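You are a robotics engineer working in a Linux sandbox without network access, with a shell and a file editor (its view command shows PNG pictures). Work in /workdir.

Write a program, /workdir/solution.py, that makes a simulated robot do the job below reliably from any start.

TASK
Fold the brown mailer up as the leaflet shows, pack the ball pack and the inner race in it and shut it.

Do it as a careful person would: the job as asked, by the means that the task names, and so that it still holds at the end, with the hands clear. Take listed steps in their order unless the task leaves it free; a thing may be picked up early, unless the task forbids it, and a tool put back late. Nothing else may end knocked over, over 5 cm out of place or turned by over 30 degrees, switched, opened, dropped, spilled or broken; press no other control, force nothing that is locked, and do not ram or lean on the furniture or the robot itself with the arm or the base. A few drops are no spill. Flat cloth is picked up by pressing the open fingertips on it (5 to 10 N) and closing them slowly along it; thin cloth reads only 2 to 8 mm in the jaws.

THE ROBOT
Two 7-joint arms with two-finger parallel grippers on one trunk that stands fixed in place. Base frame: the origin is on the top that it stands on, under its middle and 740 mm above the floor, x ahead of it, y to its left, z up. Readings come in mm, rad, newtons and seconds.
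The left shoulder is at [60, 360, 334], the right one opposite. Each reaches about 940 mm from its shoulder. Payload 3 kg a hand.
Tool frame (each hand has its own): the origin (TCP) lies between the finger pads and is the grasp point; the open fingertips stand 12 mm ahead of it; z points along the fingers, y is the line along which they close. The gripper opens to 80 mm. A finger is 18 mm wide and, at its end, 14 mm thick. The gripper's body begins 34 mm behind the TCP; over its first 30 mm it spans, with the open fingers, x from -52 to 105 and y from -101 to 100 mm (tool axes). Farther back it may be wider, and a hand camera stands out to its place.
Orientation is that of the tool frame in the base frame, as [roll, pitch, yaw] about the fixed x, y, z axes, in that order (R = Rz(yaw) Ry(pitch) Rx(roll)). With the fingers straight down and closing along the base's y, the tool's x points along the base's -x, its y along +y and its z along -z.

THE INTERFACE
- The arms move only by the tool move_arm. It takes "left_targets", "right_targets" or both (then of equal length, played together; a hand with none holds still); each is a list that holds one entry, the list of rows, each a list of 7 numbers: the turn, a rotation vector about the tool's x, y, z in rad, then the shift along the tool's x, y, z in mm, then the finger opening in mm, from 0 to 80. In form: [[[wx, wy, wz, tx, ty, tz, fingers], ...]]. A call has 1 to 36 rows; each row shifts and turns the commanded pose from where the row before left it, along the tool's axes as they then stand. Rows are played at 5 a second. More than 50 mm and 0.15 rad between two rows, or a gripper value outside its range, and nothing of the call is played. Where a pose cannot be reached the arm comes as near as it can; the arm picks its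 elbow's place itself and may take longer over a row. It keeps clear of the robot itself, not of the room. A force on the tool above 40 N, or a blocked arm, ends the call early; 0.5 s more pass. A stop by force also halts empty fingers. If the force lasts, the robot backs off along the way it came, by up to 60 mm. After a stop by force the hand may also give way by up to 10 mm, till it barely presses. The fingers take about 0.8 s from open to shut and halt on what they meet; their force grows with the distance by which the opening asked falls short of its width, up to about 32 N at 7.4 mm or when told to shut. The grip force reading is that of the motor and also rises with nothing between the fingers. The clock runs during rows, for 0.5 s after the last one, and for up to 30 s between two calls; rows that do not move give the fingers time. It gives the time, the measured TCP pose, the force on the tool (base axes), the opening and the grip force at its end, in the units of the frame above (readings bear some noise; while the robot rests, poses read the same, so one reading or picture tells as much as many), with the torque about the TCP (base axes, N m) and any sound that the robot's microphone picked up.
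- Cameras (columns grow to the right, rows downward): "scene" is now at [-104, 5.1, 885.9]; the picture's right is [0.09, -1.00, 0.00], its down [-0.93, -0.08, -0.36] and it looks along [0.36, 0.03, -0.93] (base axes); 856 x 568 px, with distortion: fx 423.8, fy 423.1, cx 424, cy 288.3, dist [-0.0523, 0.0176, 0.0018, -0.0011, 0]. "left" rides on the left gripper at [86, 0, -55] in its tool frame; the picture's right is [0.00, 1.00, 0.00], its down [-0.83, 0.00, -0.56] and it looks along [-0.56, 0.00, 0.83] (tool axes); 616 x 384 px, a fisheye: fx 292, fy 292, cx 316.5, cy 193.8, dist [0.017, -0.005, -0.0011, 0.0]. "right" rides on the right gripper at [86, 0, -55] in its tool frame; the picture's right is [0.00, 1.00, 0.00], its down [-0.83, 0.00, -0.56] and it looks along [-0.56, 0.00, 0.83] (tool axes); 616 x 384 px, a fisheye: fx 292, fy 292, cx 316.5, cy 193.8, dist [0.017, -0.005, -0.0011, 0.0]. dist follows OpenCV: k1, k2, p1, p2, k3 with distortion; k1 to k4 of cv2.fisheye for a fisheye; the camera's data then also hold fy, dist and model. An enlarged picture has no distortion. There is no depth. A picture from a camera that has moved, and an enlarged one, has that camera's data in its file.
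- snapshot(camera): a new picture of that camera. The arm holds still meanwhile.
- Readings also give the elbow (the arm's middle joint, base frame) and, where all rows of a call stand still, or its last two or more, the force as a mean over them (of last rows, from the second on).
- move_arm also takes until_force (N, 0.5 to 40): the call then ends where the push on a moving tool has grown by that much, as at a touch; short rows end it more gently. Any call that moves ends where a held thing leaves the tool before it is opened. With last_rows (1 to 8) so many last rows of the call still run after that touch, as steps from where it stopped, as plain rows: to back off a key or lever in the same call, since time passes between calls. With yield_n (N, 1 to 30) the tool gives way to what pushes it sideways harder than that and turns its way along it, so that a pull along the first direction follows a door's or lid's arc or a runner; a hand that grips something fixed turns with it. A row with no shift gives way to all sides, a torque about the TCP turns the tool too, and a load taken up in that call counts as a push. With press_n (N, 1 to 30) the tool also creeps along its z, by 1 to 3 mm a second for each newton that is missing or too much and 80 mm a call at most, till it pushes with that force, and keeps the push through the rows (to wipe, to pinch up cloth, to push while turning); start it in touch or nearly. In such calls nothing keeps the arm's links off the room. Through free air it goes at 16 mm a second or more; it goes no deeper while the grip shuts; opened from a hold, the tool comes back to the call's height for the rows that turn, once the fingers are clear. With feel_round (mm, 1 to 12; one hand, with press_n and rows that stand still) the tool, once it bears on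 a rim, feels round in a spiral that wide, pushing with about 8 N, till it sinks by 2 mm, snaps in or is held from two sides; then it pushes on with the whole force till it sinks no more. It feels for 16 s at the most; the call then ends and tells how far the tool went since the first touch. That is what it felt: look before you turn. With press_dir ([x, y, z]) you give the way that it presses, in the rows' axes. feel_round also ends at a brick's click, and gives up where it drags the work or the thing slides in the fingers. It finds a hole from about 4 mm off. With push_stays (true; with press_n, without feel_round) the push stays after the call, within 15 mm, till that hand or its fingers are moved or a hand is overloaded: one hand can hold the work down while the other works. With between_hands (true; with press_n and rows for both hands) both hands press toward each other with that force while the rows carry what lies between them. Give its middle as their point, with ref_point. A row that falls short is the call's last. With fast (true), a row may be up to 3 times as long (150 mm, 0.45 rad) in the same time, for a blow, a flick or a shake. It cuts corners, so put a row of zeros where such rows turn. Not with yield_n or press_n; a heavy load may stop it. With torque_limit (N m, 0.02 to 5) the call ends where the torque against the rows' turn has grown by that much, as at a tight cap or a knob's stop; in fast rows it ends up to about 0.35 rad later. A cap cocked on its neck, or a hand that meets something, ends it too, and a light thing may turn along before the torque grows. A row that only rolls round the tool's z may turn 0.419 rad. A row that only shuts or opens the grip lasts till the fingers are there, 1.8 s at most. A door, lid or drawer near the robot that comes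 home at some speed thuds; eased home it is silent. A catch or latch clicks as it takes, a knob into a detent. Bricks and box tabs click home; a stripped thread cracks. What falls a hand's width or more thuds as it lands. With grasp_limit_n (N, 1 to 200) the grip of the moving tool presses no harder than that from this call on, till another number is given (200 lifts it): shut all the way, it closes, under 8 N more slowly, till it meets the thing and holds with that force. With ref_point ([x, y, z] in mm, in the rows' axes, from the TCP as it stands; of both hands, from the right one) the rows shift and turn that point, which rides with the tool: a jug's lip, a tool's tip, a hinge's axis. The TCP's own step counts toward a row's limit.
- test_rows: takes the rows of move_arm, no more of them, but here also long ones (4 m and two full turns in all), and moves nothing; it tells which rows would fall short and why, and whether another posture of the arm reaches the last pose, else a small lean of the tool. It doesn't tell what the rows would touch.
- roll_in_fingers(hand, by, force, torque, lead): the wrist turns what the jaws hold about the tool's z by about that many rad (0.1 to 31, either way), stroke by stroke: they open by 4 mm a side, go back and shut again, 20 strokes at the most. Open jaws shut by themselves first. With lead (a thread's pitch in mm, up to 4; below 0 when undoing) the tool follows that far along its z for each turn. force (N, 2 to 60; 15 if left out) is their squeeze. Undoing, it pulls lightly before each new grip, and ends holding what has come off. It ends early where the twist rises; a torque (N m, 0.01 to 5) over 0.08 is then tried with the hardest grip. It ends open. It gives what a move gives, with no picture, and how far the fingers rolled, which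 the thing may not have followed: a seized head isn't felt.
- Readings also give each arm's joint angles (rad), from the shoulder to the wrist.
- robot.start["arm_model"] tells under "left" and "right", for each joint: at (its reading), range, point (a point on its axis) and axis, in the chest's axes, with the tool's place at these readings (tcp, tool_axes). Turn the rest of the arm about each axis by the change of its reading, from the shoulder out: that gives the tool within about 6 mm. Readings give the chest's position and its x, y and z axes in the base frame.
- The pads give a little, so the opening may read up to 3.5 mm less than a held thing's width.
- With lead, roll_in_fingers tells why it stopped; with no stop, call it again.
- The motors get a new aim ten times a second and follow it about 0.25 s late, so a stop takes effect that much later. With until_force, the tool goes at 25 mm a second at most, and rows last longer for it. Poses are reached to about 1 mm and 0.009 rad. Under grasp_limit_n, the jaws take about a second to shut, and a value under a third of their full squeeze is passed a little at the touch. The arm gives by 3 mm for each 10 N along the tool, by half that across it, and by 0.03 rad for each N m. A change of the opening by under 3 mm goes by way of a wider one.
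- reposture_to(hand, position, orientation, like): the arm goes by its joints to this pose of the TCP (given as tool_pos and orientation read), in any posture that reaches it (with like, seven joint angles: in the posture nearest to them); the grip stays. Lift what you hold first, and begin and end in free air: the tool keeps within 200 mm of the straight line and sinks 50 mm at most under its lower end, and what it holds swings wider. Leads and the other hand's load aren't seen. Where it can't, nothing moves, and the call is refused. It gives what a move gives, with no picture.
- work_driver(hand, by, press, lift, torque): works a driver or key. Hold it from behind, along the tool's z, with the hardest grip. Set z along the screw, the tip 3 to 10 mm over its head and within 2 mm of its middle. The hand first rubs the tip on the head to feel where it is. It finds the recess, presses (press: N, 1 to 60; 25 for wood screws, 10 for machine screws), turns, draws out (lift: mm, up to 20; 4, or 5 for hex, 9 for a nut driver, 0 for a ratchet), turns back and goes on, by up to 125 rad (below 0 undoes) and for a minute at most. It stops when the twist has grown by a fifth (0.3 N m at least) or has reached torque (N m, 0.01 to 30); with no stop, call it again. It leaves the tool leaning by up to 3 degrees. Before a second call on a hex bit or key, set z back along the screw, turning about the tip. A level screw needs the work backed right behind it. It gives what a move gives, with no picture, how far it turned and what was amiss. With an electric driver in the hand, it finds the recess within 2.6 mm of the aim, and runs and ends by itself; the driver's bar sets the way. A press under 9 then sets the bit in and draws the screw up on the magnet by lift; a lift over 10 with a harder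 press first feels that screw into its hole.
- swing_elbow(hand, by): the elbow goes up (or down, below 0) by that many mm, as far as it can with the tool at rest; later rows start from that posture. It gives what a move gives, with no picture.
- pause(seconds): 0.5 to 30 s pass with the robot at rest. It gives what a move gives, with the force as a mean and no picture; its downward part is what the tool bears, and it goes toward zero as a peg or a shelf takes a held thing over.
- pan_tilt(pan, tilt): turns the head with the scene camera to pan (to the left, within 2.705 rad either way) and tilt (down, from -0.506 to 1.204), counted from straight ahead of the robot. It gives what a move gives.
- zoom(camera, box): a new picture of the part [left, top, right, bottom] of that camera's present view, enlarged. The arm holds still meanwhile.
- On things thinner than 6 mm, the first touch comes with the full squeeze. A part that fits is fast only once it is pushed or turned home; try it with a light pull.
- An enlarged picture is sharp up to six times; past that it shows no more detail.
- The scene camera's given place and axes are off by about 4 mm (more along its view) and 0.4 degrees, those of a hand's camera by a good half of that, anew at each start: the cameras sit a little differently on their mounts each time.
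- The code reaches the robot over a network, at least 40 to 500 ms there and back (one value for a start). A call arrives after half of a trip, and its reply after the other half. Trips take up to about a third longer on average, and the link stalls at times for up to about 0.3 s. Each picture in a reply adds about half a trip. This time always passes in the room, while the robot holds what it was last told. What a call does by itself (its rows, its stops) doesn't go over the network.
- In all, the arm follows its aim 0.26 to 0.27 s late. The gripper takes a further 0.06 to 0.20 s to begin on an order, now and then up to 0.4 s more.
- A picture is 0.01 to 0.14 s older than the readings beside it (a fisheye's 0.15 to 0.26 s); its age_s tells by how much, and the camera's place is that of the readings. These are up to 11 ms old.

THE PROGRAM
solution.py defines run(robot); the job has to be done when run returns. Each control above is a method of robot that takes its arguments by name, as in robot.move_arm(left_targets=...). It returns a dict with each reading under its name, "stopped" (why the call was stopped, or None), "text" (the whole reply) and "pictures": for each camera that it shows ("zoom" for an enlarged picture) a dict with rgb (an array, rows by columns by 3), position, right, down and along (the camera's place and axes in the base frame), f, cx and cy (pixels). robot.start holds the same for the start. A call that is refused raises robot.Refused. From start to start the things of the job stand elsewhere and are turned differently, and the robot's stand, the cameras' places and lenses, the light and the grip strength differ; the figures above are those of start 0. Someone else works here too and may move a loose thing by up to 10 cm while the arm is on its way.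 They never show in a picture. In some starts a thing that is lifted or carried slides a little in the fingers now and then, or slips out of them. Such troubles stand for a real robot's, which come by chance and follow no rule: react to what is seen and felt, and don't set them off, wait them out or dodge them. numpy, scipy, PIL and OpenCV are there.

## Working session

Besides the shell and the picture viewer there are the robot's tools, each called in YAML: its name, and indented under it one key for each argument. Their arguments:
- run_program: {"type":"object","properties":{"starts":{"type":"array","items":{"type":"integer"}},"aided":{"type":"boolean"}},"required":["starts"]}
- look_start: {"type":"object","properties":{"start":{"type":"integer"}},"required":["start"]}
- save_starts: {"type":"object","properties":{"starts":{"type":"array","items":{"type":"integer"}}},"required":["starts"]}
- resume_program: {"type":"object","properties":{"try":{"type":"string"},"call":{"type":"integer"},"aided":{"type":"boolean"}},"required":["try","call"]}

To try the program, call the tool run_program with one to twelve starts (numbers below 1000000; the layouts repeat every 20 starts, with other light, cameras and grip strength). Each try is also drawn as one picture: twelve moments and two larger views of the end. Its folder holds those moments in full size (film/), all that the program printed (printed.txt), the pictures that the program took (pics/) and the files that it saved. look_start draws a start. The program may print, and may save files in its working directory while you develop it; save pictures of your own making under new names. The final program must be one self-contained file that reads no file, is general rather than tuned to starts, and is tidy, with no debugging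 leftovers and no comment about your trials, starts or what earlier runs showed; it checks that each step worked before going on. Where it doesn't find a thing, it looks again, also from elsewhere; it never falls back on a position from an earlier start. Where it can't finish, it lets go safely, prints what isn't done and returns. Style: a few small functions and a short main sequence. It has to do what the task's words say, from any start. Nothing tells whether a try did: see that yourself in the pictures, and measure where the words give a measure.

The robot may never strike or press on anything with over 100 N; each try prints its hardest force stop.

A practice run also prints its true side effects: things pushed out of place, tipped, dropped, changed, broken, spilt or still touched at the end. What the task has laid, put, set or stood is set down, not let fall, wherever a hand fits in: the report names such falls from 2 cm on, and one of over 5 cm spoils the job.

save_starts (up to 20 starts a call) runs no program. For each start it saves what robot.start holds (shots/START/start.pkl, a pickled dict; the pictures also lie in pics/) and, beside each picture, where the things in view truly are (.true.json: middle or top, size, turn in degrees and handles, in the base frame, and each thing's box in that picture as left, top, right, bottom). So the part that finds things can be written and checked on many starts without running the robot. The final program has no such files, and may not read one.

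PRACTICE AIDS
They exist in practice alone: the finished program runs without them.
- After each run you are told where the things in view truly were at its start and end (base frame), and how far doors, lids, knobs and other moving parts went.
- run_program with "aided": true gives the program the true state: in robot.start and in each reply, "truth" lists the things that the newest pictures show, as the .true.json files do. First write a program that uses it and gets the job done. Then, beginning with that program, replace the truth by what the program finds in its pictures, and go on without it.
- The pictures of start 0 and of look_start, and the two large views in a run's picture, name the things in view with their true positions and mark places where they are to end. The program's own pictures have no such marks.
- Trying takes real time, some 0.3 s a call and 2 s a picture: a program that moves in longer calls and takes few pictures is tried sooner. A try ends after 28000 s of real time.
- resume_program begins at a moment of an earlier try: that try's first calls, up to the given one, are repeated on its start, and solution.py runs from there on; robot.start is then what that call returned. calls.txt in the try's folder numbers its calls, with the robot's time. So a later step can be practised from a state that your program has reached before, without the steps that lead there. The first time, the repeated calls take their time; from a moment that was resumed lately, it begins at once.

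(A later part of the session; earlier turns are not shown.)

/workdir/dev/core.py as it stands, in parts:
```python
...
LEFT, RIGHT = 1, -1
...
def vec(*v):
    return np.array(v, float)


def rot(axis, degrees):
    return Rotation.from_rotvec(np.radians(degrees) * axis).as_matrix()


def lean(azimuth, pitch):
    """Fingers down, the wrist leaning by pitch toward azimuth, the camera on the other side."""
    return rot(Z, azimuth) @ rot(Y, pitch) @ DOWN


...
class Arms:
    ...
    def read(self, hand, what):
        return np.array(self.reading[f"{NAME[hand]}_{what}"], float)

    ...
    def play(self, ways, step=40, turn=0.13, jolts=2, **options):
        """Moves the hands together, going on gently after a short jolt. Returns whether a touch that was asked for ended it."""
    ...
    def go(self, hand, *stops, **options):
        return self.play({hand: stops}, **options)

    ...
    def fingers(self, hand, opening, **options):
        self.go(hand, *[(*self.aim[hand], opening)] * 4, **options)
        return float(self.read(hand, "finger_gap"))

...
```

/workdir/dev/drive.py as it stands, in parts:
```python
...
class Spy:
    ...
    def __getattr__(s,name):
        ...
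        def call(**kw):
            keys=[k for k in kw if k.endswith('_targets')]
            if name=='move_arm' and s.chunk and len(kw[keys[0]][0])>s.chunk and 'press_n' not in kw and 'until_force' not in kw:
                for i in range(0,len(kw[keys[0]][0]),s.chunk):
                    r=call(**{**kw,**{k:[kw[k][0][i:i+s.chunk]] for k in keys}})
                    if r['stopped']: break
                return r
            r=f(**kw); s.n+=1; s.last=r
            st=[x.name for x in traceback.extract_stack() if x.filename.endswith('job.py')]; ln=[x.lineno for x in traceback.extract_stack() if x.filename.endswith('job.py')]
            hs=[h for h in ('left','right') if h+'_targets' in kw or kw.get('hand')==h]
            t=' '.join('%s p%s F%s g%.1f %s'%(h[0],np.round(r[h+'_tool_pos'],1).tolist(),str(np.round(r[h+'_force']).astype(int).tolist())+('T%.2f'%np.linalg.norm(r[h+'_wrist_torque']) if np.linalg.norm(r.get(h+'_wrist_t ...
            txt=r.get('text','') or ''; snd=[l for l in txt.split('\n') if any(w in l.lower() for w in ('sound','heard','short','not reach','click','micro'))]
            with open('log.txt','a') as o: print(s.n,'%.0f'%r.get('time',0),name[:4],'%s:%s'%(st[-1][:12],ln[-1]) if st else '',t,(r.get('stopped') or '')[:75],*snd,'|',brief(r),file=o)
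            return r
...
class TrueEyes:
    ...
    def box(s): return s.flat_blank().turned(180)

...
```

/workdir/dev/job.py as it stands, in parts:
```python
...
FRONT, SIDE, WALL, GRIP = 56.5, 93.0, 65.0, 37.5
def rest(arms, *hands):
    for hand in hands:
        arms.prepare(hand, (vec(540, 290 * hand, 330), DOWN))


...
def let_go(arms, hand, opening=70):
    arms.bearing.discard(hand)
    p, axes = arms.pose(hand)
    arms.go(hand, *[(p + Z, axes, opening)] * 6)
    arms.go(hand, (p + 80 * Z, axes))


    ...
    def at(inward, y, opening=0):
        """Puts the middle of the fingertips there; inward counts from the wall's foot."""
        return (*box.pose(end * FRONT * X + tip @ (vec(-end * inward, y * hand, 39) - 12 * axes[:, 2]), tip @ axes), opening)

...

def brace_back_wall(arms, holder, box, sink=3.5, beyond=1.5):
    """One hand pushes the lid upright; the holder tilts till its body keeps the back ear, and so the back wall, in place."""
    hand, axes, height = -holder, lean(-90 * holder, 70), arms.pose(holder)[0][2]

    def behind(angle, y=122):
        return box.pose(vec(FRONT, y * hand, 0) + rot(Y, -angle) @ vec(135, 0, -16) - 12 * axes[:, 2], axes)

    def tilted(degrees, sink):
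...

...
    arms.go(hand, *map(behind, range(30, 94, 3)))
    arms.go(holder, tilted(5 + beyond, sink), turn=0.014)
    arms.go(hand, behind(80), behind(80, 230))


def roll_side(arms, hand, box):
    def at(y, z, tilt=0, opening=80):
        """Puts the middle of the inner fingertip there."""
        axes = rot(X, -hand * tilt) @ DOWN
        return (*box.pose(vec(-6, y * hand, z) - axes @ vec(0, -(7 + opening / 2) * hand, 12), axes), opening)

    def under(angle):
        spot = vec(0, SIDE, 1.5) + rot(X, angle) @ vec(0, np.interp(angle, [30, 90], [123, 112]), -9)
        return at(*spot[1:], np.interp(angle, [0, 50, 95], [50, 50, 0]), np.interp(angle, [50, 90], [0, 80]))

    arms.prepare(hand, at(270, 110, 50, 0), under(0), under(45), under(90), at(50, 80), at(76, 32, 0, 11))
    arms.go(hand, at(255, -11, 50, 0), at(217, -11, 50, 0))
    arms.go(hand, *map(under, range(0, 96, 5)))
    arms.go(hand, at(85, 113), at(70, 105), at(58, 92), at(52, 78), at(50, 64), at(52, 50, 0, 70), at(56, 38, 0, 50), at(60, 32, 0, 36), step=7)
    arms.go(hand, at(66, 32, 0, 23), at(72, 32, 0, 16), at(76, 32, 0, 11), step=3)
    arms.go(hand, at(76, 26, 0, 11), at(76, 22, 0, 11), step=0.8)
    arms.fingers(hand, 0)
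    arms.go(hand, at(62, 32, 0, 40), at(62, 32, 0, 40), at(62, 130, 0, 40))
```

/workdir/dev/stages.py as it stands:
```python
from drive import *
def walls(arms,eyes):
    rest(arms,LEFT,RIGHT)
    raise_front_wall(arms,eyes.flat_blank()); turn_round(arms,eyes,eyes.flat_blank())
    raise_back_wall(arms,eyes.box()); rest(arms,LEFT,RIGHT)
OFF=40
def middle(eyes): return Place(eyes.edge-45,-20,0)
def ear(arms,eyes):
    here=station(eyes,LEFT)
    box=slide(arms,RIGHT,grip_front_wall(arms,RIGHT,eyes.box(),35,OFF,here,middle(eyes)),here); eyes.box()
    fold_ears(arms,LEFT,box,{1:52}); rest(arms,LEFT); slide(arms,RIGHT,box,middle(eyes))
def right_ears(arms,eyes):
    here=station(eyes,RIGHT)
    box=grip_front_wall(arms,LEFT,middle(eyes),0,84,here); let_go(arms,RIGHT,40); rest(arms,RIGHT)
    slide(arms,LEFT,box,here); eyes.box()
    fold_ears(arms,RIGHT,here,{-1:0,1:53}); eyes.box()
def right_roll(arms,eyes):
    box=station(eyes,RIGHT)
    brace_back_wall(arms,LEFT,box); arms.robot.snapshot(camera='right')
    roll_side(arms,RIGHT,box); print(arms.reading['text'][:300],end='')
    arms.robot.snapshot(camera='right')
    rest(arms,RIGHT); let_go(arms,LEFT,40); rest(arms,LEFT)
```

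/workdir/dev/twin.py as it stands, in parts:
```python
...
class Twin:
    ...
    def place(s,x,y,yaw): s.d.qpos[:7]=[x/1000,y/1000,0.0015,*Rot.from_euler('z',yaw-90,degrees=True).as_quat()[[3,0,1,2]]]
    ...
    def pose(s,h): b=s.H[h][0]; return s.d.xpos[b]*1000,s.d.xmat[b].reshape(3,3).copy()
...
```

```bash
cd /workdir/dev
python - <<'E'
s=open('drive.py').read()
s=s.replace("snd=[l for l in txt.split('\\n') if any(w in l.lower() for w in ('sound','heard','short','not reach','click','micro'))]","snd=[l[:200] for l in txt.split('\\n') if l.strip() and not l.startswith(('time','left_','right_','chest','head pan','stopped','truth','{','[',' ')) and name!='snapshot']")
s=s.replace("('T%.2f'%np.linalg.norm(r[h+'_wrist_torque'])","('T%.2f'%np.linalg.norm(r[h+'_wrist_torque'])")
open('drive.py','w').write(s)
s=open('job.py').read()
a=s.index("def brace_back_wall"); b=s.index("def roll_side")
s=s[:a]+'''def brace_back_wall(arms, holder, box):
    """One hand pushes the lid upright; the holder tilts till its body keeps the back ear, and so the back wall, in place."""
    hand, axes, height = -holder, lean(-90 * holder, 70), arms.pose(holder)[0][2]

    def behind(angle, y=122):
        return box.pose(vec(FRONT, y * hand, 0) + rot(Y, -angle) @ vec(135, 0, -16) - 12 * axes[:, 2], axes)

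    def tilted(degrees, sink):
        return box.pose(vec(-FRONT + degrees / 4, 84 * holder, height - sink), rot(Y, degrees) @ lean(-90 * holder, -10))

    arms.play({hand: [(*behind(27, 200), 0), behind(27)], holder: [tilted(-3, 1)]})
    arms.go(hand, *map(behind, range(30, 85, 3)))
    arms.play({hand: list(map(behind, range(85, 102, 2))), holder: [tilted(k / 2, 2) for k in range(9)]})
    for degrees in np.arange(6, 14, 0.8):
        arms.go(holder, tilted(degrees, 4.5), turn=0.014)
        if -arms.read(holder, "wrist_torque") @ box.axes[:, 1] > 1.05:
            break
    arms.go(hand, behind(80), behind(80, 230))


'''+s[b:]
a=s.index("    arms.go(hand, at(255, -11, 50, 0)")
s=s[:a]+'''    arms.go(hand, at(255, -24, 50, 0), at(217, -24, 50, 0), at(217, -14, 50, 0))
    arms.go(hand, *map(under, range(-4, 96, 4)))
    arms.go(hand, at(85, 113), at(70, 105), at(58, 92), at(52, 78), at(50, 64), at(52, 50, 0, 70), at(56, 38, 0, 50), at(60, 32, 0, 36), step=7)
    arms.go(hand, at(66, 32, 0, 23), at(72, 32, 0, 16), at(76, 32, 0, 11), step=3)
    arms.fingers(hand, 0, grasp_limit_n=5)
    arms.go(hand, at(77, 26, 0, 10)[:2], at(77, 18, 0, 10)[:2], step=0.8)
    arms.fingers(hand, 0, grasp_limit_n=200)
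    arms.go(hand, at(62, 32, 0, 40), at(62, 32, 0, 40), at(62, 130, 0, 40))
'''
open('job.py','w').write(s)
s=open('stages.py').read()
s=s.replace("; print(arms.reading['text'][:300],end='')","").replace("    rest(arms,RIGHT); let_go(arms,LEFT,40); rest(arms,LEFT)","    rest(arms,RIGHT)")
open('stages.py','w').write(s)
E
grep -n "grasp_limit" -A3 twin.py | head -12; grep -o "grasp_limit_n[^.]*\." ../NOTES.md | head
```

```text
111:    def move_arm(s,left_targets=None,right_targets=None,until_force=None,press_n=None,press_dir=None,push_stays=False,grasp_limit_n=None,**kw):
112-        rows={h:t[0] for h,t in (('left',left_targets),('right',right_targets)) if t}; why=None
113-        for h in HANDS:
114:            if h in rows: s.stay.pop(h,None); s.lim[h]=min(32,grasp_limit_n or s.lim[h])
115-            elif h not in s.stay: s.cmd[h]=s.pose(h)
116-        press={h:(s.cmd[h][1]@unit(press_dir or [0,0,1]),press_n) for h in rows} if press_n else {}; f0={h:s.F[h].copy() for h in HANDS}
117-        for k in range(len(next(iter(rows.values())))):
```

```bash
cd /workdir; cat solution.py; ls dev runs | head -120
```

```text
import sys; sys.path.insert(0,'/workdir/dev')
from stages import *
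def run(robot):
    arms,eyes=begin(robot)
    try:
        walls(arms,eyes); ear(arms,eyes); right_ears(arms,eyes)
        arms.robot.chunk=8
        right_roll(arms,eyes)
    except Failed as e: print('FAILED',e)
    eyes.box()
dev:
__pycache__
core.py
drive.py
fitik.py
g1.py
g2.py
g3.py
g4.py
g5.py
g6.py
ghost.py
hand.pkl
job.py
job_v1.py
kin.py
lg.sh
lib.py
log.txt
mont.py
ortho.py
post.py
r1.py
stages.py
starts.py
t1.py
t2.py
t3.py
t4.py
t5.py
twin.py

runs:
002_start11
003_start11
004_start11
005_start10
006_start10
007_start10
008_start10
009_start10
010_start10
011_start10
012_start10
013_start10
014_start10
014_start14
015_start14
016_start14
017_start10
018_start10
018_start14
018_start30
019_start10
019_start14
020_start10
020_start30
020_start50
021_start0
022_start0
023_start0
024_start0
025_start0
026_start0
027_start0
027_start10
028_start10
029_start0
030_start0
031_start0
032_start0
033_start0
034_start0
035_start0
036_start0
037_start0
038_start0
039_start0
040_start0
041_start0
042_start0
```

```bash
cd /workdir/dev; cat core.py
```

```text
import re

import numpy as np
import cv2
from scipy.spatial.transform import Rotation

X, Y, Z = np.eye(3)
LEFT, RIGHT = 1, -1
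NAME = {LEFT: "left", RIGHT: "right"}
DOWN = np.diag([-1.0, 1.0, -1.0])
CELL, STIFFNESS = 538, 3.1


class Failed(Exception):
    """A step did not do what it should."""


def vec(*v):
    return np.array(v, float)


def rot(axis, degrees):
    return Rotation.from_rotvec(np.radians(degrees) * axis).as_matrix()


def lean(azimuth, pitch):
    """Fingers down, the wrist leaning by pitch toward azimuth, the camera on the other side."""
    return rot(Z, azimuth) @ rot(Y, pitch) @ DOWN


def between(a, b, step, turn):
    """Poses on the straight way from pose a to pose b, without a."""
    w = Rotation.from_matrix(a[1].T @ b[1]).as_rotvec()
    n = int(max(1, np.ceil(np.linalg.norm(b[0] - a[0]) / step), np.ceil(np.linalg.norm(w) / turn)))
    return [(a[0] + (b[0] - a[0]) * k / n, a[1] @ Rotation.from_rotvec(w * k / n).as_matrix())
            for k in range(1, n + 1)]


class Place:
    """A level frame on the table."""

    def __init__(self, x, y, heading):
        self.at, self.heading, self.axes = vec(x, y, 0), (heading + 180) % 360 - 180, rot(Z, heading)

    def point(self, *p):
        return self.at + self.axes @ np.ravel(p)

    def local(self, p):
        return (p - self.at) @ self.axes

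    def pose(self, p, axes):
        return self.point(p), self.axes @ axes

    def turned(self, degrees):
        return Place(*self.at[:2], self.heading + degrees)


class Chain:
    """The links of one arm, worked out for many postures at once."""

    def __init__(self, start, hand):
        model, chest = start["arm_model"][NAME[hand]], np.array(start["chest position"])
        self.hand, self.at, self.axis = hand, np.array(model["at"]), np.array(model["axis"])
        self.point, self.tcp = model["point"] + chest, model["tcp"] + chest
        self.tool, (self.low, self.high) = np.array(model["tool_axes"]).T, np.array(model["range"]).T

    def place(self, q):
        turn, shift, points, axes = np.tile(np.eye(3), (len(q), 1, 1)), 0, [], []
        for j in range(7):
            points.append(turn @ self.point[j] + shift)
            axes.append(turn @ self.axis[j])
            turn = turn @ Rotation.from_rotvec(np.outer(q[:, j] - self.at[j], self.axis[j])).as_matrix()
            shift = points[-1] - turn @ self.point[j]
        return np.stack(points, 1), np.stack(axes, 1), turn @ self.tcp + shift, turn @ self.tool

    def follow(self, q, pose, steps):
        """Goes to a pose with the least turning of the joints, as the arm itself does."""
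        for _ in range(steps):
            points, axes, p, tool = self.place(q)
            miss = np.hstack([(pose[0] - p) / 300, Rotation.from_matrix(pose[1] @ tool.transpose(0, 2, 1)).as_rotvec()])
            jacobian = np.concatenate([np.cross(axes, p[:, None] - points) / 300, axes], 2)
            change = jacobian @ np.linalg.solve(jacobian.transpose(0, 2, 1) @ jacobian + 1e-4 * np.eye(6), miss[..., None])
            q = q + change[..., 0] / np.maximum(1, abs(change).max(1) / 0.4)
        return q, np.linalg.norm(miss, axis=1)

    def balls(self, q):
        """Middles and radii of balls that fill the arm, from the upper arm to the hand."""
        points, axes, p, tool = self.place(q)
        elbow, wrist, flange, along = points[:, 3], points[:, 4], points[:, 6], tool[..., 2]
        fore = axes[:, 4] * np.sign(((wrist - elbow) * axes[:, 4]).sum(1, keepdims=True))
        bulge, over = 70 * axes[:, 5], flange - 135 * along
        balls = [((points[:, 1] + points[:, 2]) / 2, 62), (points[:, 2], 60), (elbow + 62 * axes[:, 3], 56), (elbow - 62 * axes[:, 3], 56),
                 (wrist - 290 * fore, 58), (wrist - 170 * fore + 0.8 * bulge, 48), (wrist + bulge, 52), (wrist - bulge / 6, 52),
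                 ((wrist + over) / 2 - bulge / 5, 46), (over, 48), (flange - 85 * along, 46), (flange - 30 * along, 46)]
        balls += [(p + tool @ ball[:3], ball[3]) for ball in ([0, 75, -62, 28], [0, -75, -62, 28], [0, 0, -55, 36], [94, 0, -66, 24])]
        return np.stack([ball[0] for ball in balls], 1), vec(*[ball[1] for ball in balls])

    def gaps(self, q, others):
        """Clearances in mm to all that the arm has to keep off."""
        middles, radii = self.balls(q)
        x, y, z = np.moveaxis(middles, 2, 0)
        foot = np.hypot(np.hypot(x - self.point[0, 0], abs(y) - abs(self.point[0, 1])), np.maximum(z - 334, 0))
        return {"cell": CELL - abs(y) - radii, "post": np.hypot(x - 425, y + CELL) - 35 - radii, "mast": np.hypot(x, y) - 45 - radii,
                "leaflet": np.maximum(x + 96, z - 400) - radii, "table": (np.maximum(z, x - 412) - radii)[:, :12] + 10,
                "foot": (foot - 80 - radii)[:, 4:], "elbow": y[:, 2:4] * self.hand - 110, "twist": 150 * (1.7 - abs(q[:, 2:3])),
                "stops": 150 * np.minimum(q - self.low, self.high - q),
                "arm": (np.linalg.norm(middles[:, :, None] - others[0], axis=3) - radii[:, None] - others[1]).min(2)}

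    def room(self, q, others):
        return np.hstack(list(self.gaps(q, others).values())).min(1)

    def best_posture(self, now, poses, others):
        """The posture at the first pose that leaves most room on the way there and through the other poses."""
        seeds = np.random.default_rng(0).uniform([-1.3, 0, -1.3, 1.8, -1.4, 0.3, -3.4], [1.6, 0.8, 1.6, 2.8, 1.4, 1.8, 1.9], (160, 7))
        first, miss = self.follow(np.vstack([now, seeds]), poses[0], 25)
        first = first[miss < 0.003]
        if not len(first):
            raise Failed("a pose is out of reach")
        room, start = np.full(len(first), 45.0), self.place(now[None])[2]
        for share in np.linspace(0.15, 1, 7):
            q = now + share * (first - now)
            astray = np.linalg.norm(self.place(q)[2] - start - share * (poses[0][0] - start), axis=1)
            room = np.minimum.reduce([room, self.room(q, others) + max(0.4 - share, 0) * 60, 110 - astray])
        q = first
        for a, b in zip(poses, poses[1:]):
            for pose in between(a, b, 40, 0.2):
                q, miss = self.follow(q, pose, 3)
                room = np.minimum.reduce([room, self.room(q, others), 45 - 3000 * np.maximum(miss - 0.003, 0)])
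        return first[np.argmax(room - 2 * np.linalg.norm(first - now, axis=1) - 3 * abs(first[:, 2]))]


class Arms:
    """Keeps the commanded poses and plays ways through (position, axes[, opening]) stops."""

    def __init__(self, robot):
        self.robot, self.reading = robot, robot.start
        self.chain = {h: Chain(robot.start, h) for h in NAME}
        self.aim = {h: self.pose(h) for h in NAME}
        self.opening = {h: float(np.clip(self.read(h, "finger_gap"), 0, 80)) for h in NAME}
        self.bearing = set()

    def read(self, hand, what):
        return np.array(self.reading[f"{NAME[hand]}_{what}"], float)

    def pose(self, hand):
        return self.read(hand, "tool_pos"), Rotation.from_euler("xyz", self.read(hand, "orientation")).as_matrix()

    def track(self, hand, stops, step, turn):
        """One (position, axes, opening) for each row."""
        track = [(*self.aim[hand], self.opening[hand])]
        for stop in stops:
            way, gap = between(track[-1], stop, step, turn), track[-1][2]
            gaps = np.linspace(gap, stop[2] if len(stop) > 2 else gap, len(way) + 1)[1:]
            track += [(*pose, gap) for pose, gap in zip(way, gaps)]
        return track[1:]

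    def rows(self, hand, track):
        rows = []
        for p, axes, gap in track:
            p0, axes0 = self.aim[hand]
            rows.append([*Rotation.from_matrix(axes0.T @ axes).as_rotvec(), *(p - p0) @ axes0, gap])
            self.aim[hand], self.opening[hand] = (p, axes), gap
        return [np.array(rows).tolist()]

    def play(self, ways, step=40, turn=0.13, jolts=2, **options):
        """Moves the hands together, going on gently after a short jolt. Returns whether a touch that was asked for ended it."""
        tracks = {h: [(*self.aim[h], self.opening[h])] for h in self.bearing}
        tracks.update({h: self.track(h, stops, step, turn) for h, stops in ways.items()})
        while count := max(map(len, tracks.values())):
            tracks = {h: t + t[-1:] * (count - len(t)) for h, t in tracks.items()}
            self.reading = self.robot.move_arm(**{f"{NAME[h]}_targets": self.rows(h, t[:36]) for h, t in tracks.items()}, **options)
            stopped = self.reading["stopped"] or ("out of reach" if "out of reach" in self.reading["text"] else "")
            self.aim.update({h: self.pose(h) for h in NAME if stopped or h not in tracks})
            if "as much as was asked" in stopped:
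                return True
            if not stopped:
                tracks = {h: t[36:] for h, t in tracks.items()}
                continue
            row, jolts = re.search(r"row (\d+).*(passed its limit|left the tool)", stopped), jolts - 1
            if not row or jolts < 0:
                raise Failed(stopped)
            k = max(int(row[1]) - 2, 0)
            back = {h: between(self.aim[h], t[k], 1.5, 0.03) for h, t in tracks.items()}
            count = max(map(len, back.values()))
            tracks = {h: [(*pose, t[k][2]) for pose in back[h] + back[h][-1:] * (count - len(back[h]))] + t[k:] for h, t in tracks.items()}
        return False

    def go(self, hand, *stops, **options):
        return self.play({hand: stops}, **options)

    def shifted(self, hand, *by):
        return self.aim[hand][0] + np.ravel(by), self.aim[hand][1]

    def fingers(self, hand, opening, **options):
        self.go(hand, *[(*self.aim[hand], opening)] * 4, **options)
        return float(self.read(hand, "finger_gap"))

    def touch_down(self, hand, depth, force=2.5):
        if not self.go(hand, self.shifted(hand, 0, 0, -depth), step=0.7, until_force=force):
            raise Failed("nothing under the fingers")

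    def press(self, hand, force):
        """Bears down on what the hand touches, and keeps that up while the other hand works."""
        self.go(hand, self.shifted(hand, 0, 0, -force / STIFFNESS), step=0.7)
        self.bearing.add(hand)

    def prepare(self, hand, pose, *later):
        """Goes to a pose through free air, in a posture that suits the later ones."""
        others = self.chain[-hand].balls(self.read(-hand, "joint angles")[None])
        like = self.chain[hand].best_posture(self.read(hand, "joint angles"), [pose, *later], others)
        self.reading = self.robot.reposture_to(
            hand=NAME[hand], position=pose[0].tolist(), like=like.tolist(),
            orientation=Rotation.from_matrix(pose[1]).as_euler("xyz").tolist())
        self.aim.update({h: self.pose(h) for h in NAME if h not in self.bearing})


def fingertip(axes, toward, opening=0):
    """From the TCP to the fingers' corner that stands out most in a direction."""
    side = np.tanh(6 * (toward @ axes))
    return axes @ vec(8 * side[0], (13 + opening / 2) * side[1], 11.5)
```

```bash
cd /workdir/dev; cat job.py; cat stages.py; cat drive.py; cat lg.sh
```

```text
from core import *

FRONT, SIDE, WALL, GRIP = 56.5, 93.0, 65.0, 37.5


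def rest(arms, *hands):
    for hand in hands:
        arms.prepare(hand, (vec(540, 290 * hand, 330), DOWN))


def nudge(arms, blank, side, degrees):
    """Pushes one side flap forward by its back edge, so that the blank swings about its other side."""
    hand, edge, pivot = -side, vec(-53.5, 178 * side, 0), vec(-68, -99 * side, 0)
    start = blank.point(edge - 16 * X)
    axes = lean(hand * np.interp(abs(start[1]), [100, 180], [0, 25]), 40)
    tip = fingertip(axes, -Z)
    start = start - tip
    arms.prepare(hand, (start + vec(170, 0, 130), axes), (start, axes), (start + 200 * X, axes))
    arms.go(hand, (start + 30 * Z, axes, 0), (start + 5 * Z, axes))
    arms.touch_down(hand, 9, force=2)
    height = (arms.aim[hand][0][2] + 0.9 + tip[2]) * Z
    way = [arms.shifted(hand, 0, 0, 0.9)]
    for a in np.linspace(0, degrees, 2 + int(degrees / 3)):
        way.append((blank.point(pivot + rot(Z, -side * a) @ (edge - 5 * X - pivot)) - tip + height, axes))
    arms.go(hand, *way, step=9)
    arms.go(hand, arms.shifted(hand, -6, 0, 12), arms.shifted(hand, 80, 0, 190))
    rest(arms, hand)


def bring_to_edge(arms, eyes):
    """Walks the flat blank forward till its front wall juts out over the table's edge."""
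    for _ in range(7):
        blank = eyes.flat_blank()
        short = eyes.edge - 62 - 68 - blank.point(-68, 0, 0)[0]
        if short < 18 and abs(blank.heading) < 12:
            return blank
        swing = max(np.degrees(short / 99), abs(blank.heading))
        beyond = min((swing - abs(blank.heading)) / 2, 24)
        nudge(arms, blank, LEFT if blank.heading > 0 else RIGHT, abs(blank.heading) + (beyond if beyond > 5 else 2 * beyond))
    raise Failed("the blank did not come to the table's edge")


def hold_down(arms, hand, place, point, pitch, force=18):
    """Bears on the base with both fingertips, 60 mm apart."""
    p, axes = place.pose(point, pitch)
    p = p - fingertip(axes, -Z)
    arms.prepare(hand, (p + 130 * Z, axes), (p, axes))
    arms.go(hand, (p + 100 * Z, axes, 60), (p + 5 * Z, axes))
    arms.touch_down(hand, 9)
    arms.press(hand, force)


def lift_off(arms, hand):
    arms.bearing.discard(hand)
    arms.go(hand, arms.shifted(hand, 0, 0, 12), arms.shifted(hand, 0, 0, 115))


def raise_front_wall(arms, blank):
    hand = max(NAME, key=lambda h: blank.point(110, 76 * h, 0)[0])

    def behind(angle, radius=55):
        axes = lean(33 * hand + 0.7 * blank.heading, np.interp(angle, [30, 108], [85, 60]))
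        swing = blank.axes @ rot(Y, -angle)
        spot = blank.point(FRONT, 79 * hand, 1.5) + swing @ vec(radius, 0, -1.5)
        return spot - fingertip(axes, swing @ vec(-0.2, 0, 1)), axes

    hold_down(arms, -hand, blank, (-10, 40 * hand, 3), lean(10 * hand, -10))
    p, axes = behind(0)
    arms.prepare(hand, (p + vec(60, 40 * hand, 130), axes), *map(behind, range(0, 109, 27)))
    arms.go(hand, (p + vec(45, 30 * hand, -10), axes, 0), (p - 8 * Z, axes))
    arms.go(hand, *map(behind, range(0, 109, 4)))
    arms.go(hand, *map(behind, range(100, 40, -8)), (behind(48)[0] + vec(50, 30 * hand, 20), behind(48)[1]))
    lift_off(arms, -hand)
    arms.go(hand, arms.shifted(hand, 0, 0, 110))
    rest(arms, hand, -hand)


def places(box, goals):
    """Places in small steps from the box's through the goals."""
    way = [box]
    for goal in goals:
        last, turn = way[-1], (goal.heading - way[-1].heading + 180) % 360 - 180
        count = 1 + int(max(abs(turn) / 4, np.linalg.norm(goal.at - last.at) / 10))
        way += [Place(*(last.at + k * (goal.at - last.at))[:2], last.heading + k * turn) for k in np.arange(1, count + 1) / count]
    return way


def grip_front_wall(arms, hand, box, slant, offset, *goals):
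    """Grips the leaning front wall, offset from its middle, so that it can be taken through the goals. Returns the box's new place."""
    height = 14.5 + 24.5 * np.cos(np.radians(slant))
    box = Place(*box.point((4.5 - height) * np.tan(np.radians(slant)), 0, 0)[:2], box.heading)
    way = [place.pose((-FRONT, offset * hand, height), lean(-90 * hand, -10)) for place in places(box, goals)]
    p, axes = way[0]
    clear = p - 0.35 * slant * box.axes[:, 0]
    arms.prepare(hand, (clear + 150 * Z, axes), *way, (way[-1][0] + 80 * Z, way[-1][1]))
    arms.go(hand, (clear + 70 * Z, axes, 56), (clear + 10 * Z, axes), (p, axes), (p, axes))
    if not 0.5 < arms.fingers(hand, 0) < 6:
        raise Failed("the front wall is not in the fingers")
    arms.go(hand, (vec(*p[:2], arms.pose(hand)[0][2] - 1), axes))
    arms.bearing.add(hand)
    return box


def slide(arms, hand, box, *goals):
    """Takes the gripped box through the goals."""
    p, axes = box.local(arms.aim[hand][0]), box.axes.T @ arms.aim[hand][1]
    arms.go(hand, *[place.pose(p + Z, axes) for place in places(box, goals)], goals[-1].pose(p, axes))
    return goals[-1]


def let_go(arms, hand, opening=70):
    arms.bearing.discard(hand)
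    p, axes = arms.pose(hand)
    arms.go(hand, *[(p + Z, axes, opening)] * 6)
    arms.go(hand, (p + 80 * Z, axes))


def turn_round(arms, eyes, blank):
    x = eyes.edge - 80
    goals = Place(x, 0, 170), Place(x, 0, 90), Place(x - 26, 30, 0)
    box = grip_front_wall(arms, RIGHT, blank.turned(180), 35, 42, *goals)
    slide(arms, RIGHT, box, *goals)
    let_go(arms, RIGHT)


def raise_back_wall(arms, box):
    def behind(angle):
        swing, axes = rot(Y, -angle), lean(70, 85)
        spot = vec(FRONT, 120, 1.5) + swing @ vec(135, 0, -1.5)
        return box.pose(spot - fingertip(axes, swing @ vec(0, -0.2, 1)), axes)

    hold_down(arms, RIGHT, box, (-24, 10, 3), lean(14, 0))
    p, axes = behind(0)
    arms.prepare(LEFT, (p + vec(50, 30, 140), axes), *map(behind, range(0, 97, 24)))
    arms.go(LEFT, (p + vec(30, 40, -25), axes, 0), (p - 25 * Z, axes))
    arms.go(LEFT, *map(behind, range(0, 97, 4)))
    arms.go(LEFT, *map(behind, range(90, 25, -6)))
    arms.go(LEFT, arms.shifted(LEFT, 15, 42, 0), arms.shifted(LEFT, 15, 45, 130))
    lift_off(arms, RIGHT)


def station(eyes, side):
    return Place(eyes.edge - 48, 15 * side, -28 * side)


def fold_ear(arms, hand, box, end, slant):
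    """end: 1 at the back wall, -1 at the front wall. slant: how many degrees that wall leans outward."""
    roll = max(slant - 27, 0)
    tip, axes, out = rot(Y, end * roll), lean(90 * hand, 70), 38 * np.tan(np.radians(slant - roll))

    def at(inward, y, opening=0):
        """Puts the middle of the fingertips there; inward counts from the wall's foot."""
        return (*box.pose(end * FRONT * X + tip @ (vec(-end * inward, y * hand, 39) - 12 * axes[:, 2]), tip @ axes), opening)

    gap = 11 + out / 3
    arms.go(hand, at(-30 - out, 190), at(-30 - out, 160), at(-28 - out, 129))
    arms.go(hand, at(0, 129), at(33, 126), at(36, 110), at(35, 97), step=9)
    middle = 3 - out
    arms.go(hand, at(20 - out / 2, 98, 28), at(middle, 98, 66), at(middle, 98, 66), at(middle, 72, 66), step=9)
    arms.go(hand, *[at(middle, 72, opening) for opening in (55, 44, 33, 24, gap, gap, gap)])
    arms.go(hand, at(middle, 72, 30), at(middle, 72, 50), at(middle, 120, 50), at(middle, 190), step=20)


def fold_ears(arms, hand, box, slants):
    arms.prepare(hand, *[box.pose(p, lean(90 * hand, 70)) for p in ((70 * min(slants), 215 * hand, 150), (-55, 85 * hand, 43), (70, 85 * hand, 43))])
    for end, slant in slants.items():
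        fold_ear(arms, hand, box, end, slant)


def brace_back_wall(arms, holder, box):
    """One hand pushes the lid upright; the holder tilts till its body keeps the back ear, and so the back wall, in place."""
    hand, axes, height = -holder, lean(-90 * holder, 70), arms.pose(holder)[0][2]

    def behind(angle, y=122):
        return box.pose(vec(FRONT, y * hand, 0) + rot(Y, -angle) @ vec(135, 0, -16) - 12 * axes[:, 2], axes)

    def tilted(degrees, sink):
        return box.pose(vec(-FRONT + degrees / 4, 84 * holder, height - sink), rot(Y, degrees) @ lean(-90 * holder, -10))

    arms.play({hand: [(*behind(27, 200), 0), behind(27)], holder: [tilted(-3, 1)]})
    arms.go(hand, *map(behind, range(30, 85, 3)))
    arms.play({hand: list(map(behind, range(85, 102, 2))), holder: [tilted(k / 2, 2) for k in range(9)]})
    for degrees in np.arange(6, 14, 0.8):
        arms.go(holder, tilted(degrees, 4.5), turn=0.014)
        if -arms.read(holder, "wrist_torque") @ box.axes[:, 1] > 1.05:
            break
    arms.go(hand, behind(80), behind(80, 230))


def roll_side(arms, hand, box):
    def at(y, z, tilt=0, opening=80):
        """Puts the middle of the inner fingertip there."""
        axes = rot(X, -hand * tilt) @ DOWN
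        return (*box.pose(vec(-6, y * hand, z) - axes @ vec(0, -(7 + opening / 2) * hand, 12), axes), opening)

    def under(angle):
        spot = vec(0, SIDE, 1.5) + rot(X, angle) @ vec(0, np.interp(angle, [30, 90], [123, 112]), -9)
        return at(*spot[1:], np.interp(angle, [0, 50, 95], [50, 50, 0]), np.interp(angle, [50, 90], [0, 80]))

    arms.prepare(hand, at(270, 110, 50, 0), under(0), under(45), under(90), at(50, 80), at(76, 32, 0, 11))
    arms.go(hand, at(255, -24, 50, 0), at(217, -24, 50, 0), at(217, -14, 50, 0))
    arms.go(hand, *map(under, range(-4, 96, 4)))
    arms.go(hand, at(85, 113), at(70, 105), at(58, 92), at(52, 78), at(50, 64), at(52, 50, 0, 70), at(56, 38, 0, 50), at(60, 32, 0, 36), step=7)
    arms.go(hand, at(66, 32, 0, 23), at(72, 32, 0, 16), at(76, 32, 0, 11), step=3)
    arms.fingers(hand, 0, grasp_limit_n=5)
    arms.go(hand, at(77, 26, 0, 10)[:2], at(77, 18, 0, 10)[:2], step=0.8)
    arms.fingers(hand, 0, grasp_limit_n=200)
    arms.go(hand, at(62, 32, 0, 40), at(62, 32, 0, 40), at(62, 130, 0, 40))
from drive import *
def walls(arms,eyes):
    rest(arms,LEFT,RIGHT)
    raise_front_wall(arms,eyes.flat_blank()); turn_round(arms,eyes,eyes.flat_blank())
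    raise_back_wall(arms,eyes.box()); rest(arms,LEFT,RIGHT)
OFF=40
def middle(eyes): return Place(eyes.edge-45,-20,0)
def ear(arms,eyes):
    here=station(eyes,LEFT)
    box=slide(arms,RIGHT,grip_front_wall(arms,RIGHT,eyes.box(),35,OFF,here,middle(eyes)),here); eyes.box()
    fold_ears(arms,LEFT,box,{1:52}); rest(arms,LEFT); slide(arms,RIGHT,box,middle(eyes))
def right_ears(arms,eyes):
    here=station(eyes,RIGHT)
    box=grip_front_wall(arms,LEFT,middle(eyes),0,84,here); let_go(arms,RIGHT,40); rest(arms,RIGHT)
    slide(arms,LEFT,box,here); eyes.box()
    fold_ears(arms,RIGHT,here,{-1:0,1:53}); eyes.box()
def right_roll(arms,eyes):
    box=station(eyes,RIGHT)
    brace_back_wall(arms,LEFT,box); arms.robot.snapshot(camera='right')
    roll_side(arms,RIGHT,box)
    arms.robot.snapshot(camera='right')
    rest(arms,RIGHT)
import sys,os,traceback; sys.path.insert(0,'/workdir/dev')
from job import *
import job, core, lib
np.set_printoptions(precision=1,suppress=True,linewidth=200)
class Spy:
    """logs each call"""
    chunk=0
    def __init__(s,robot,level=1): s.r=robot; s.start=robot.start; s.n=0; s.Refused=robot.Refused; s.level=level; s.last=robot.start
    def __getattr__(s,name):
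        f=getattr(s.r,name)
        def call(**kw):
            keys=[k for k in kw if k.endswith('_targets')]
            if name=='move_arm' and s.chunk and len(kw[keys[0]][0])>s.chunk and 'press_n' not in kw and 'until_force' not in kw:
                for i in range(0,len(kw[keys[0]][0]),s.chunk):
                    r=call(**{**kw,**{k:[kw[k][0][i:i+s.chunk]] for k in keys}})
                    if r['stopped']: break
                return r
            r=f(**kw); s.n+=1; s.last=r
            st=[x.name for x in traceback.extract_stack() if x.filename.endswith('job.py')]; ln=[x.lineno for x in traceback.extract_stack() if x.filename.endswith('job.py')]
            hs=[h for h in ('left','right') if h+'_targets' in kw or kw.get('hand')==h]
            t=' '.join('%s p%s F%s g%.1f %s'%(h[0],np.round(r[h+'_tool_pos'],1).tolist(),str(np.round(r[h+'_force']).astype(int).tolist())+('T%.2f'%np.linalg.norm(r[h+'_wrist_torque']) if np.linalg.norm(r.get(h+'_wrist_torque',0))>0.15 else ''),r[h+'_finger_gap'],np.round(r[h+'_joint angles'],1).tolist() if name!='move_arm' else '') for h in hs).replace(', ',',')
            txt=r.get('text','') or ''; snd=[l[:200] for l in txt.split('\n') if l.strip() and not l.startswith(('time','left_','right_','chest','head pan','stopped','truth','{','[',' ')) and name!='snapshot']
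            with open('log.txt','a') as o: print(s.n,'%.0f'%r.get('time',0),name[:4],'%s:%s'%(st[-1][:12],ln[-1]) if st else '',t,(r.get('stopped') or '')[:75],*snd,'|',brief(r),file=o)
            return r
        return call
SH={'front wall':'F','back wall':'B','lid':'L','tuck':'T','tuck flap':'T','front ear':'fe','back ear':'be','outer wall':'o','wall top':'t','inner wall':'i','lid wing':'w'}
def brief(r):
    T=lib.truth(r); out=[]
    for n,t in T.items():
        if 'now' in t and abs(t['now'])>=2.5:
            w=n.split(); out.append((w[0][0]+SH.get(' '.join(w[1:]),n) if w[0] in('left','right') else SH.get(n,n))+'%.0f'%t['now'])
    b=T.get('base')
    return ' '.join(out)+(' @%.0f,%.0f,%.0f y%.0f t%.0f'%(*b['centre'],b['yaw']%360,b['tilt']) if b else '')
EDGE={}
class TrueEyes:
    def __init__(s,arms,edge=400): s.arms=arms; s.edge=edge
    def flat_blank(s):
        r=s.arms.robot.snapshot(camera='scene'); B=lib.fitbox(r) if max([abs(t.get('now',0)) for t in lib.truth(r).values()])<3 else lib.truebox(r)
        return Place(B.o[0],B.o[1],np.degrees(np.arctan2(B.R[1,0],B.R[0,0])))
    def box(s): return s.flat_blank().turned(180)

def begin(robot,edge=400):
    arms=Arms(Spy(robot))
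    for h in NAME:
        if arms.opening[h]<5: arms.opening[h]=0
    return arms,TrueEyes(arms,edge)
#!/bin/bash
# lg.sh [from] [to] : log of the newest run (Q=1 keeps joint angles)
d=${D:-$(ls -d /workdir/runs/* | tail -1)}; echo $d; sed -n "${1:-1},${2:-\$}p" $d/log.txt | { [ -n "$Q" ] && cat || sed 's/ \[[-0-9.,]*\]//'; } | sed 's/stopped in //; s/the force on the tool//; s/ move / /; s/  */ /g' | cut -c1-260
```

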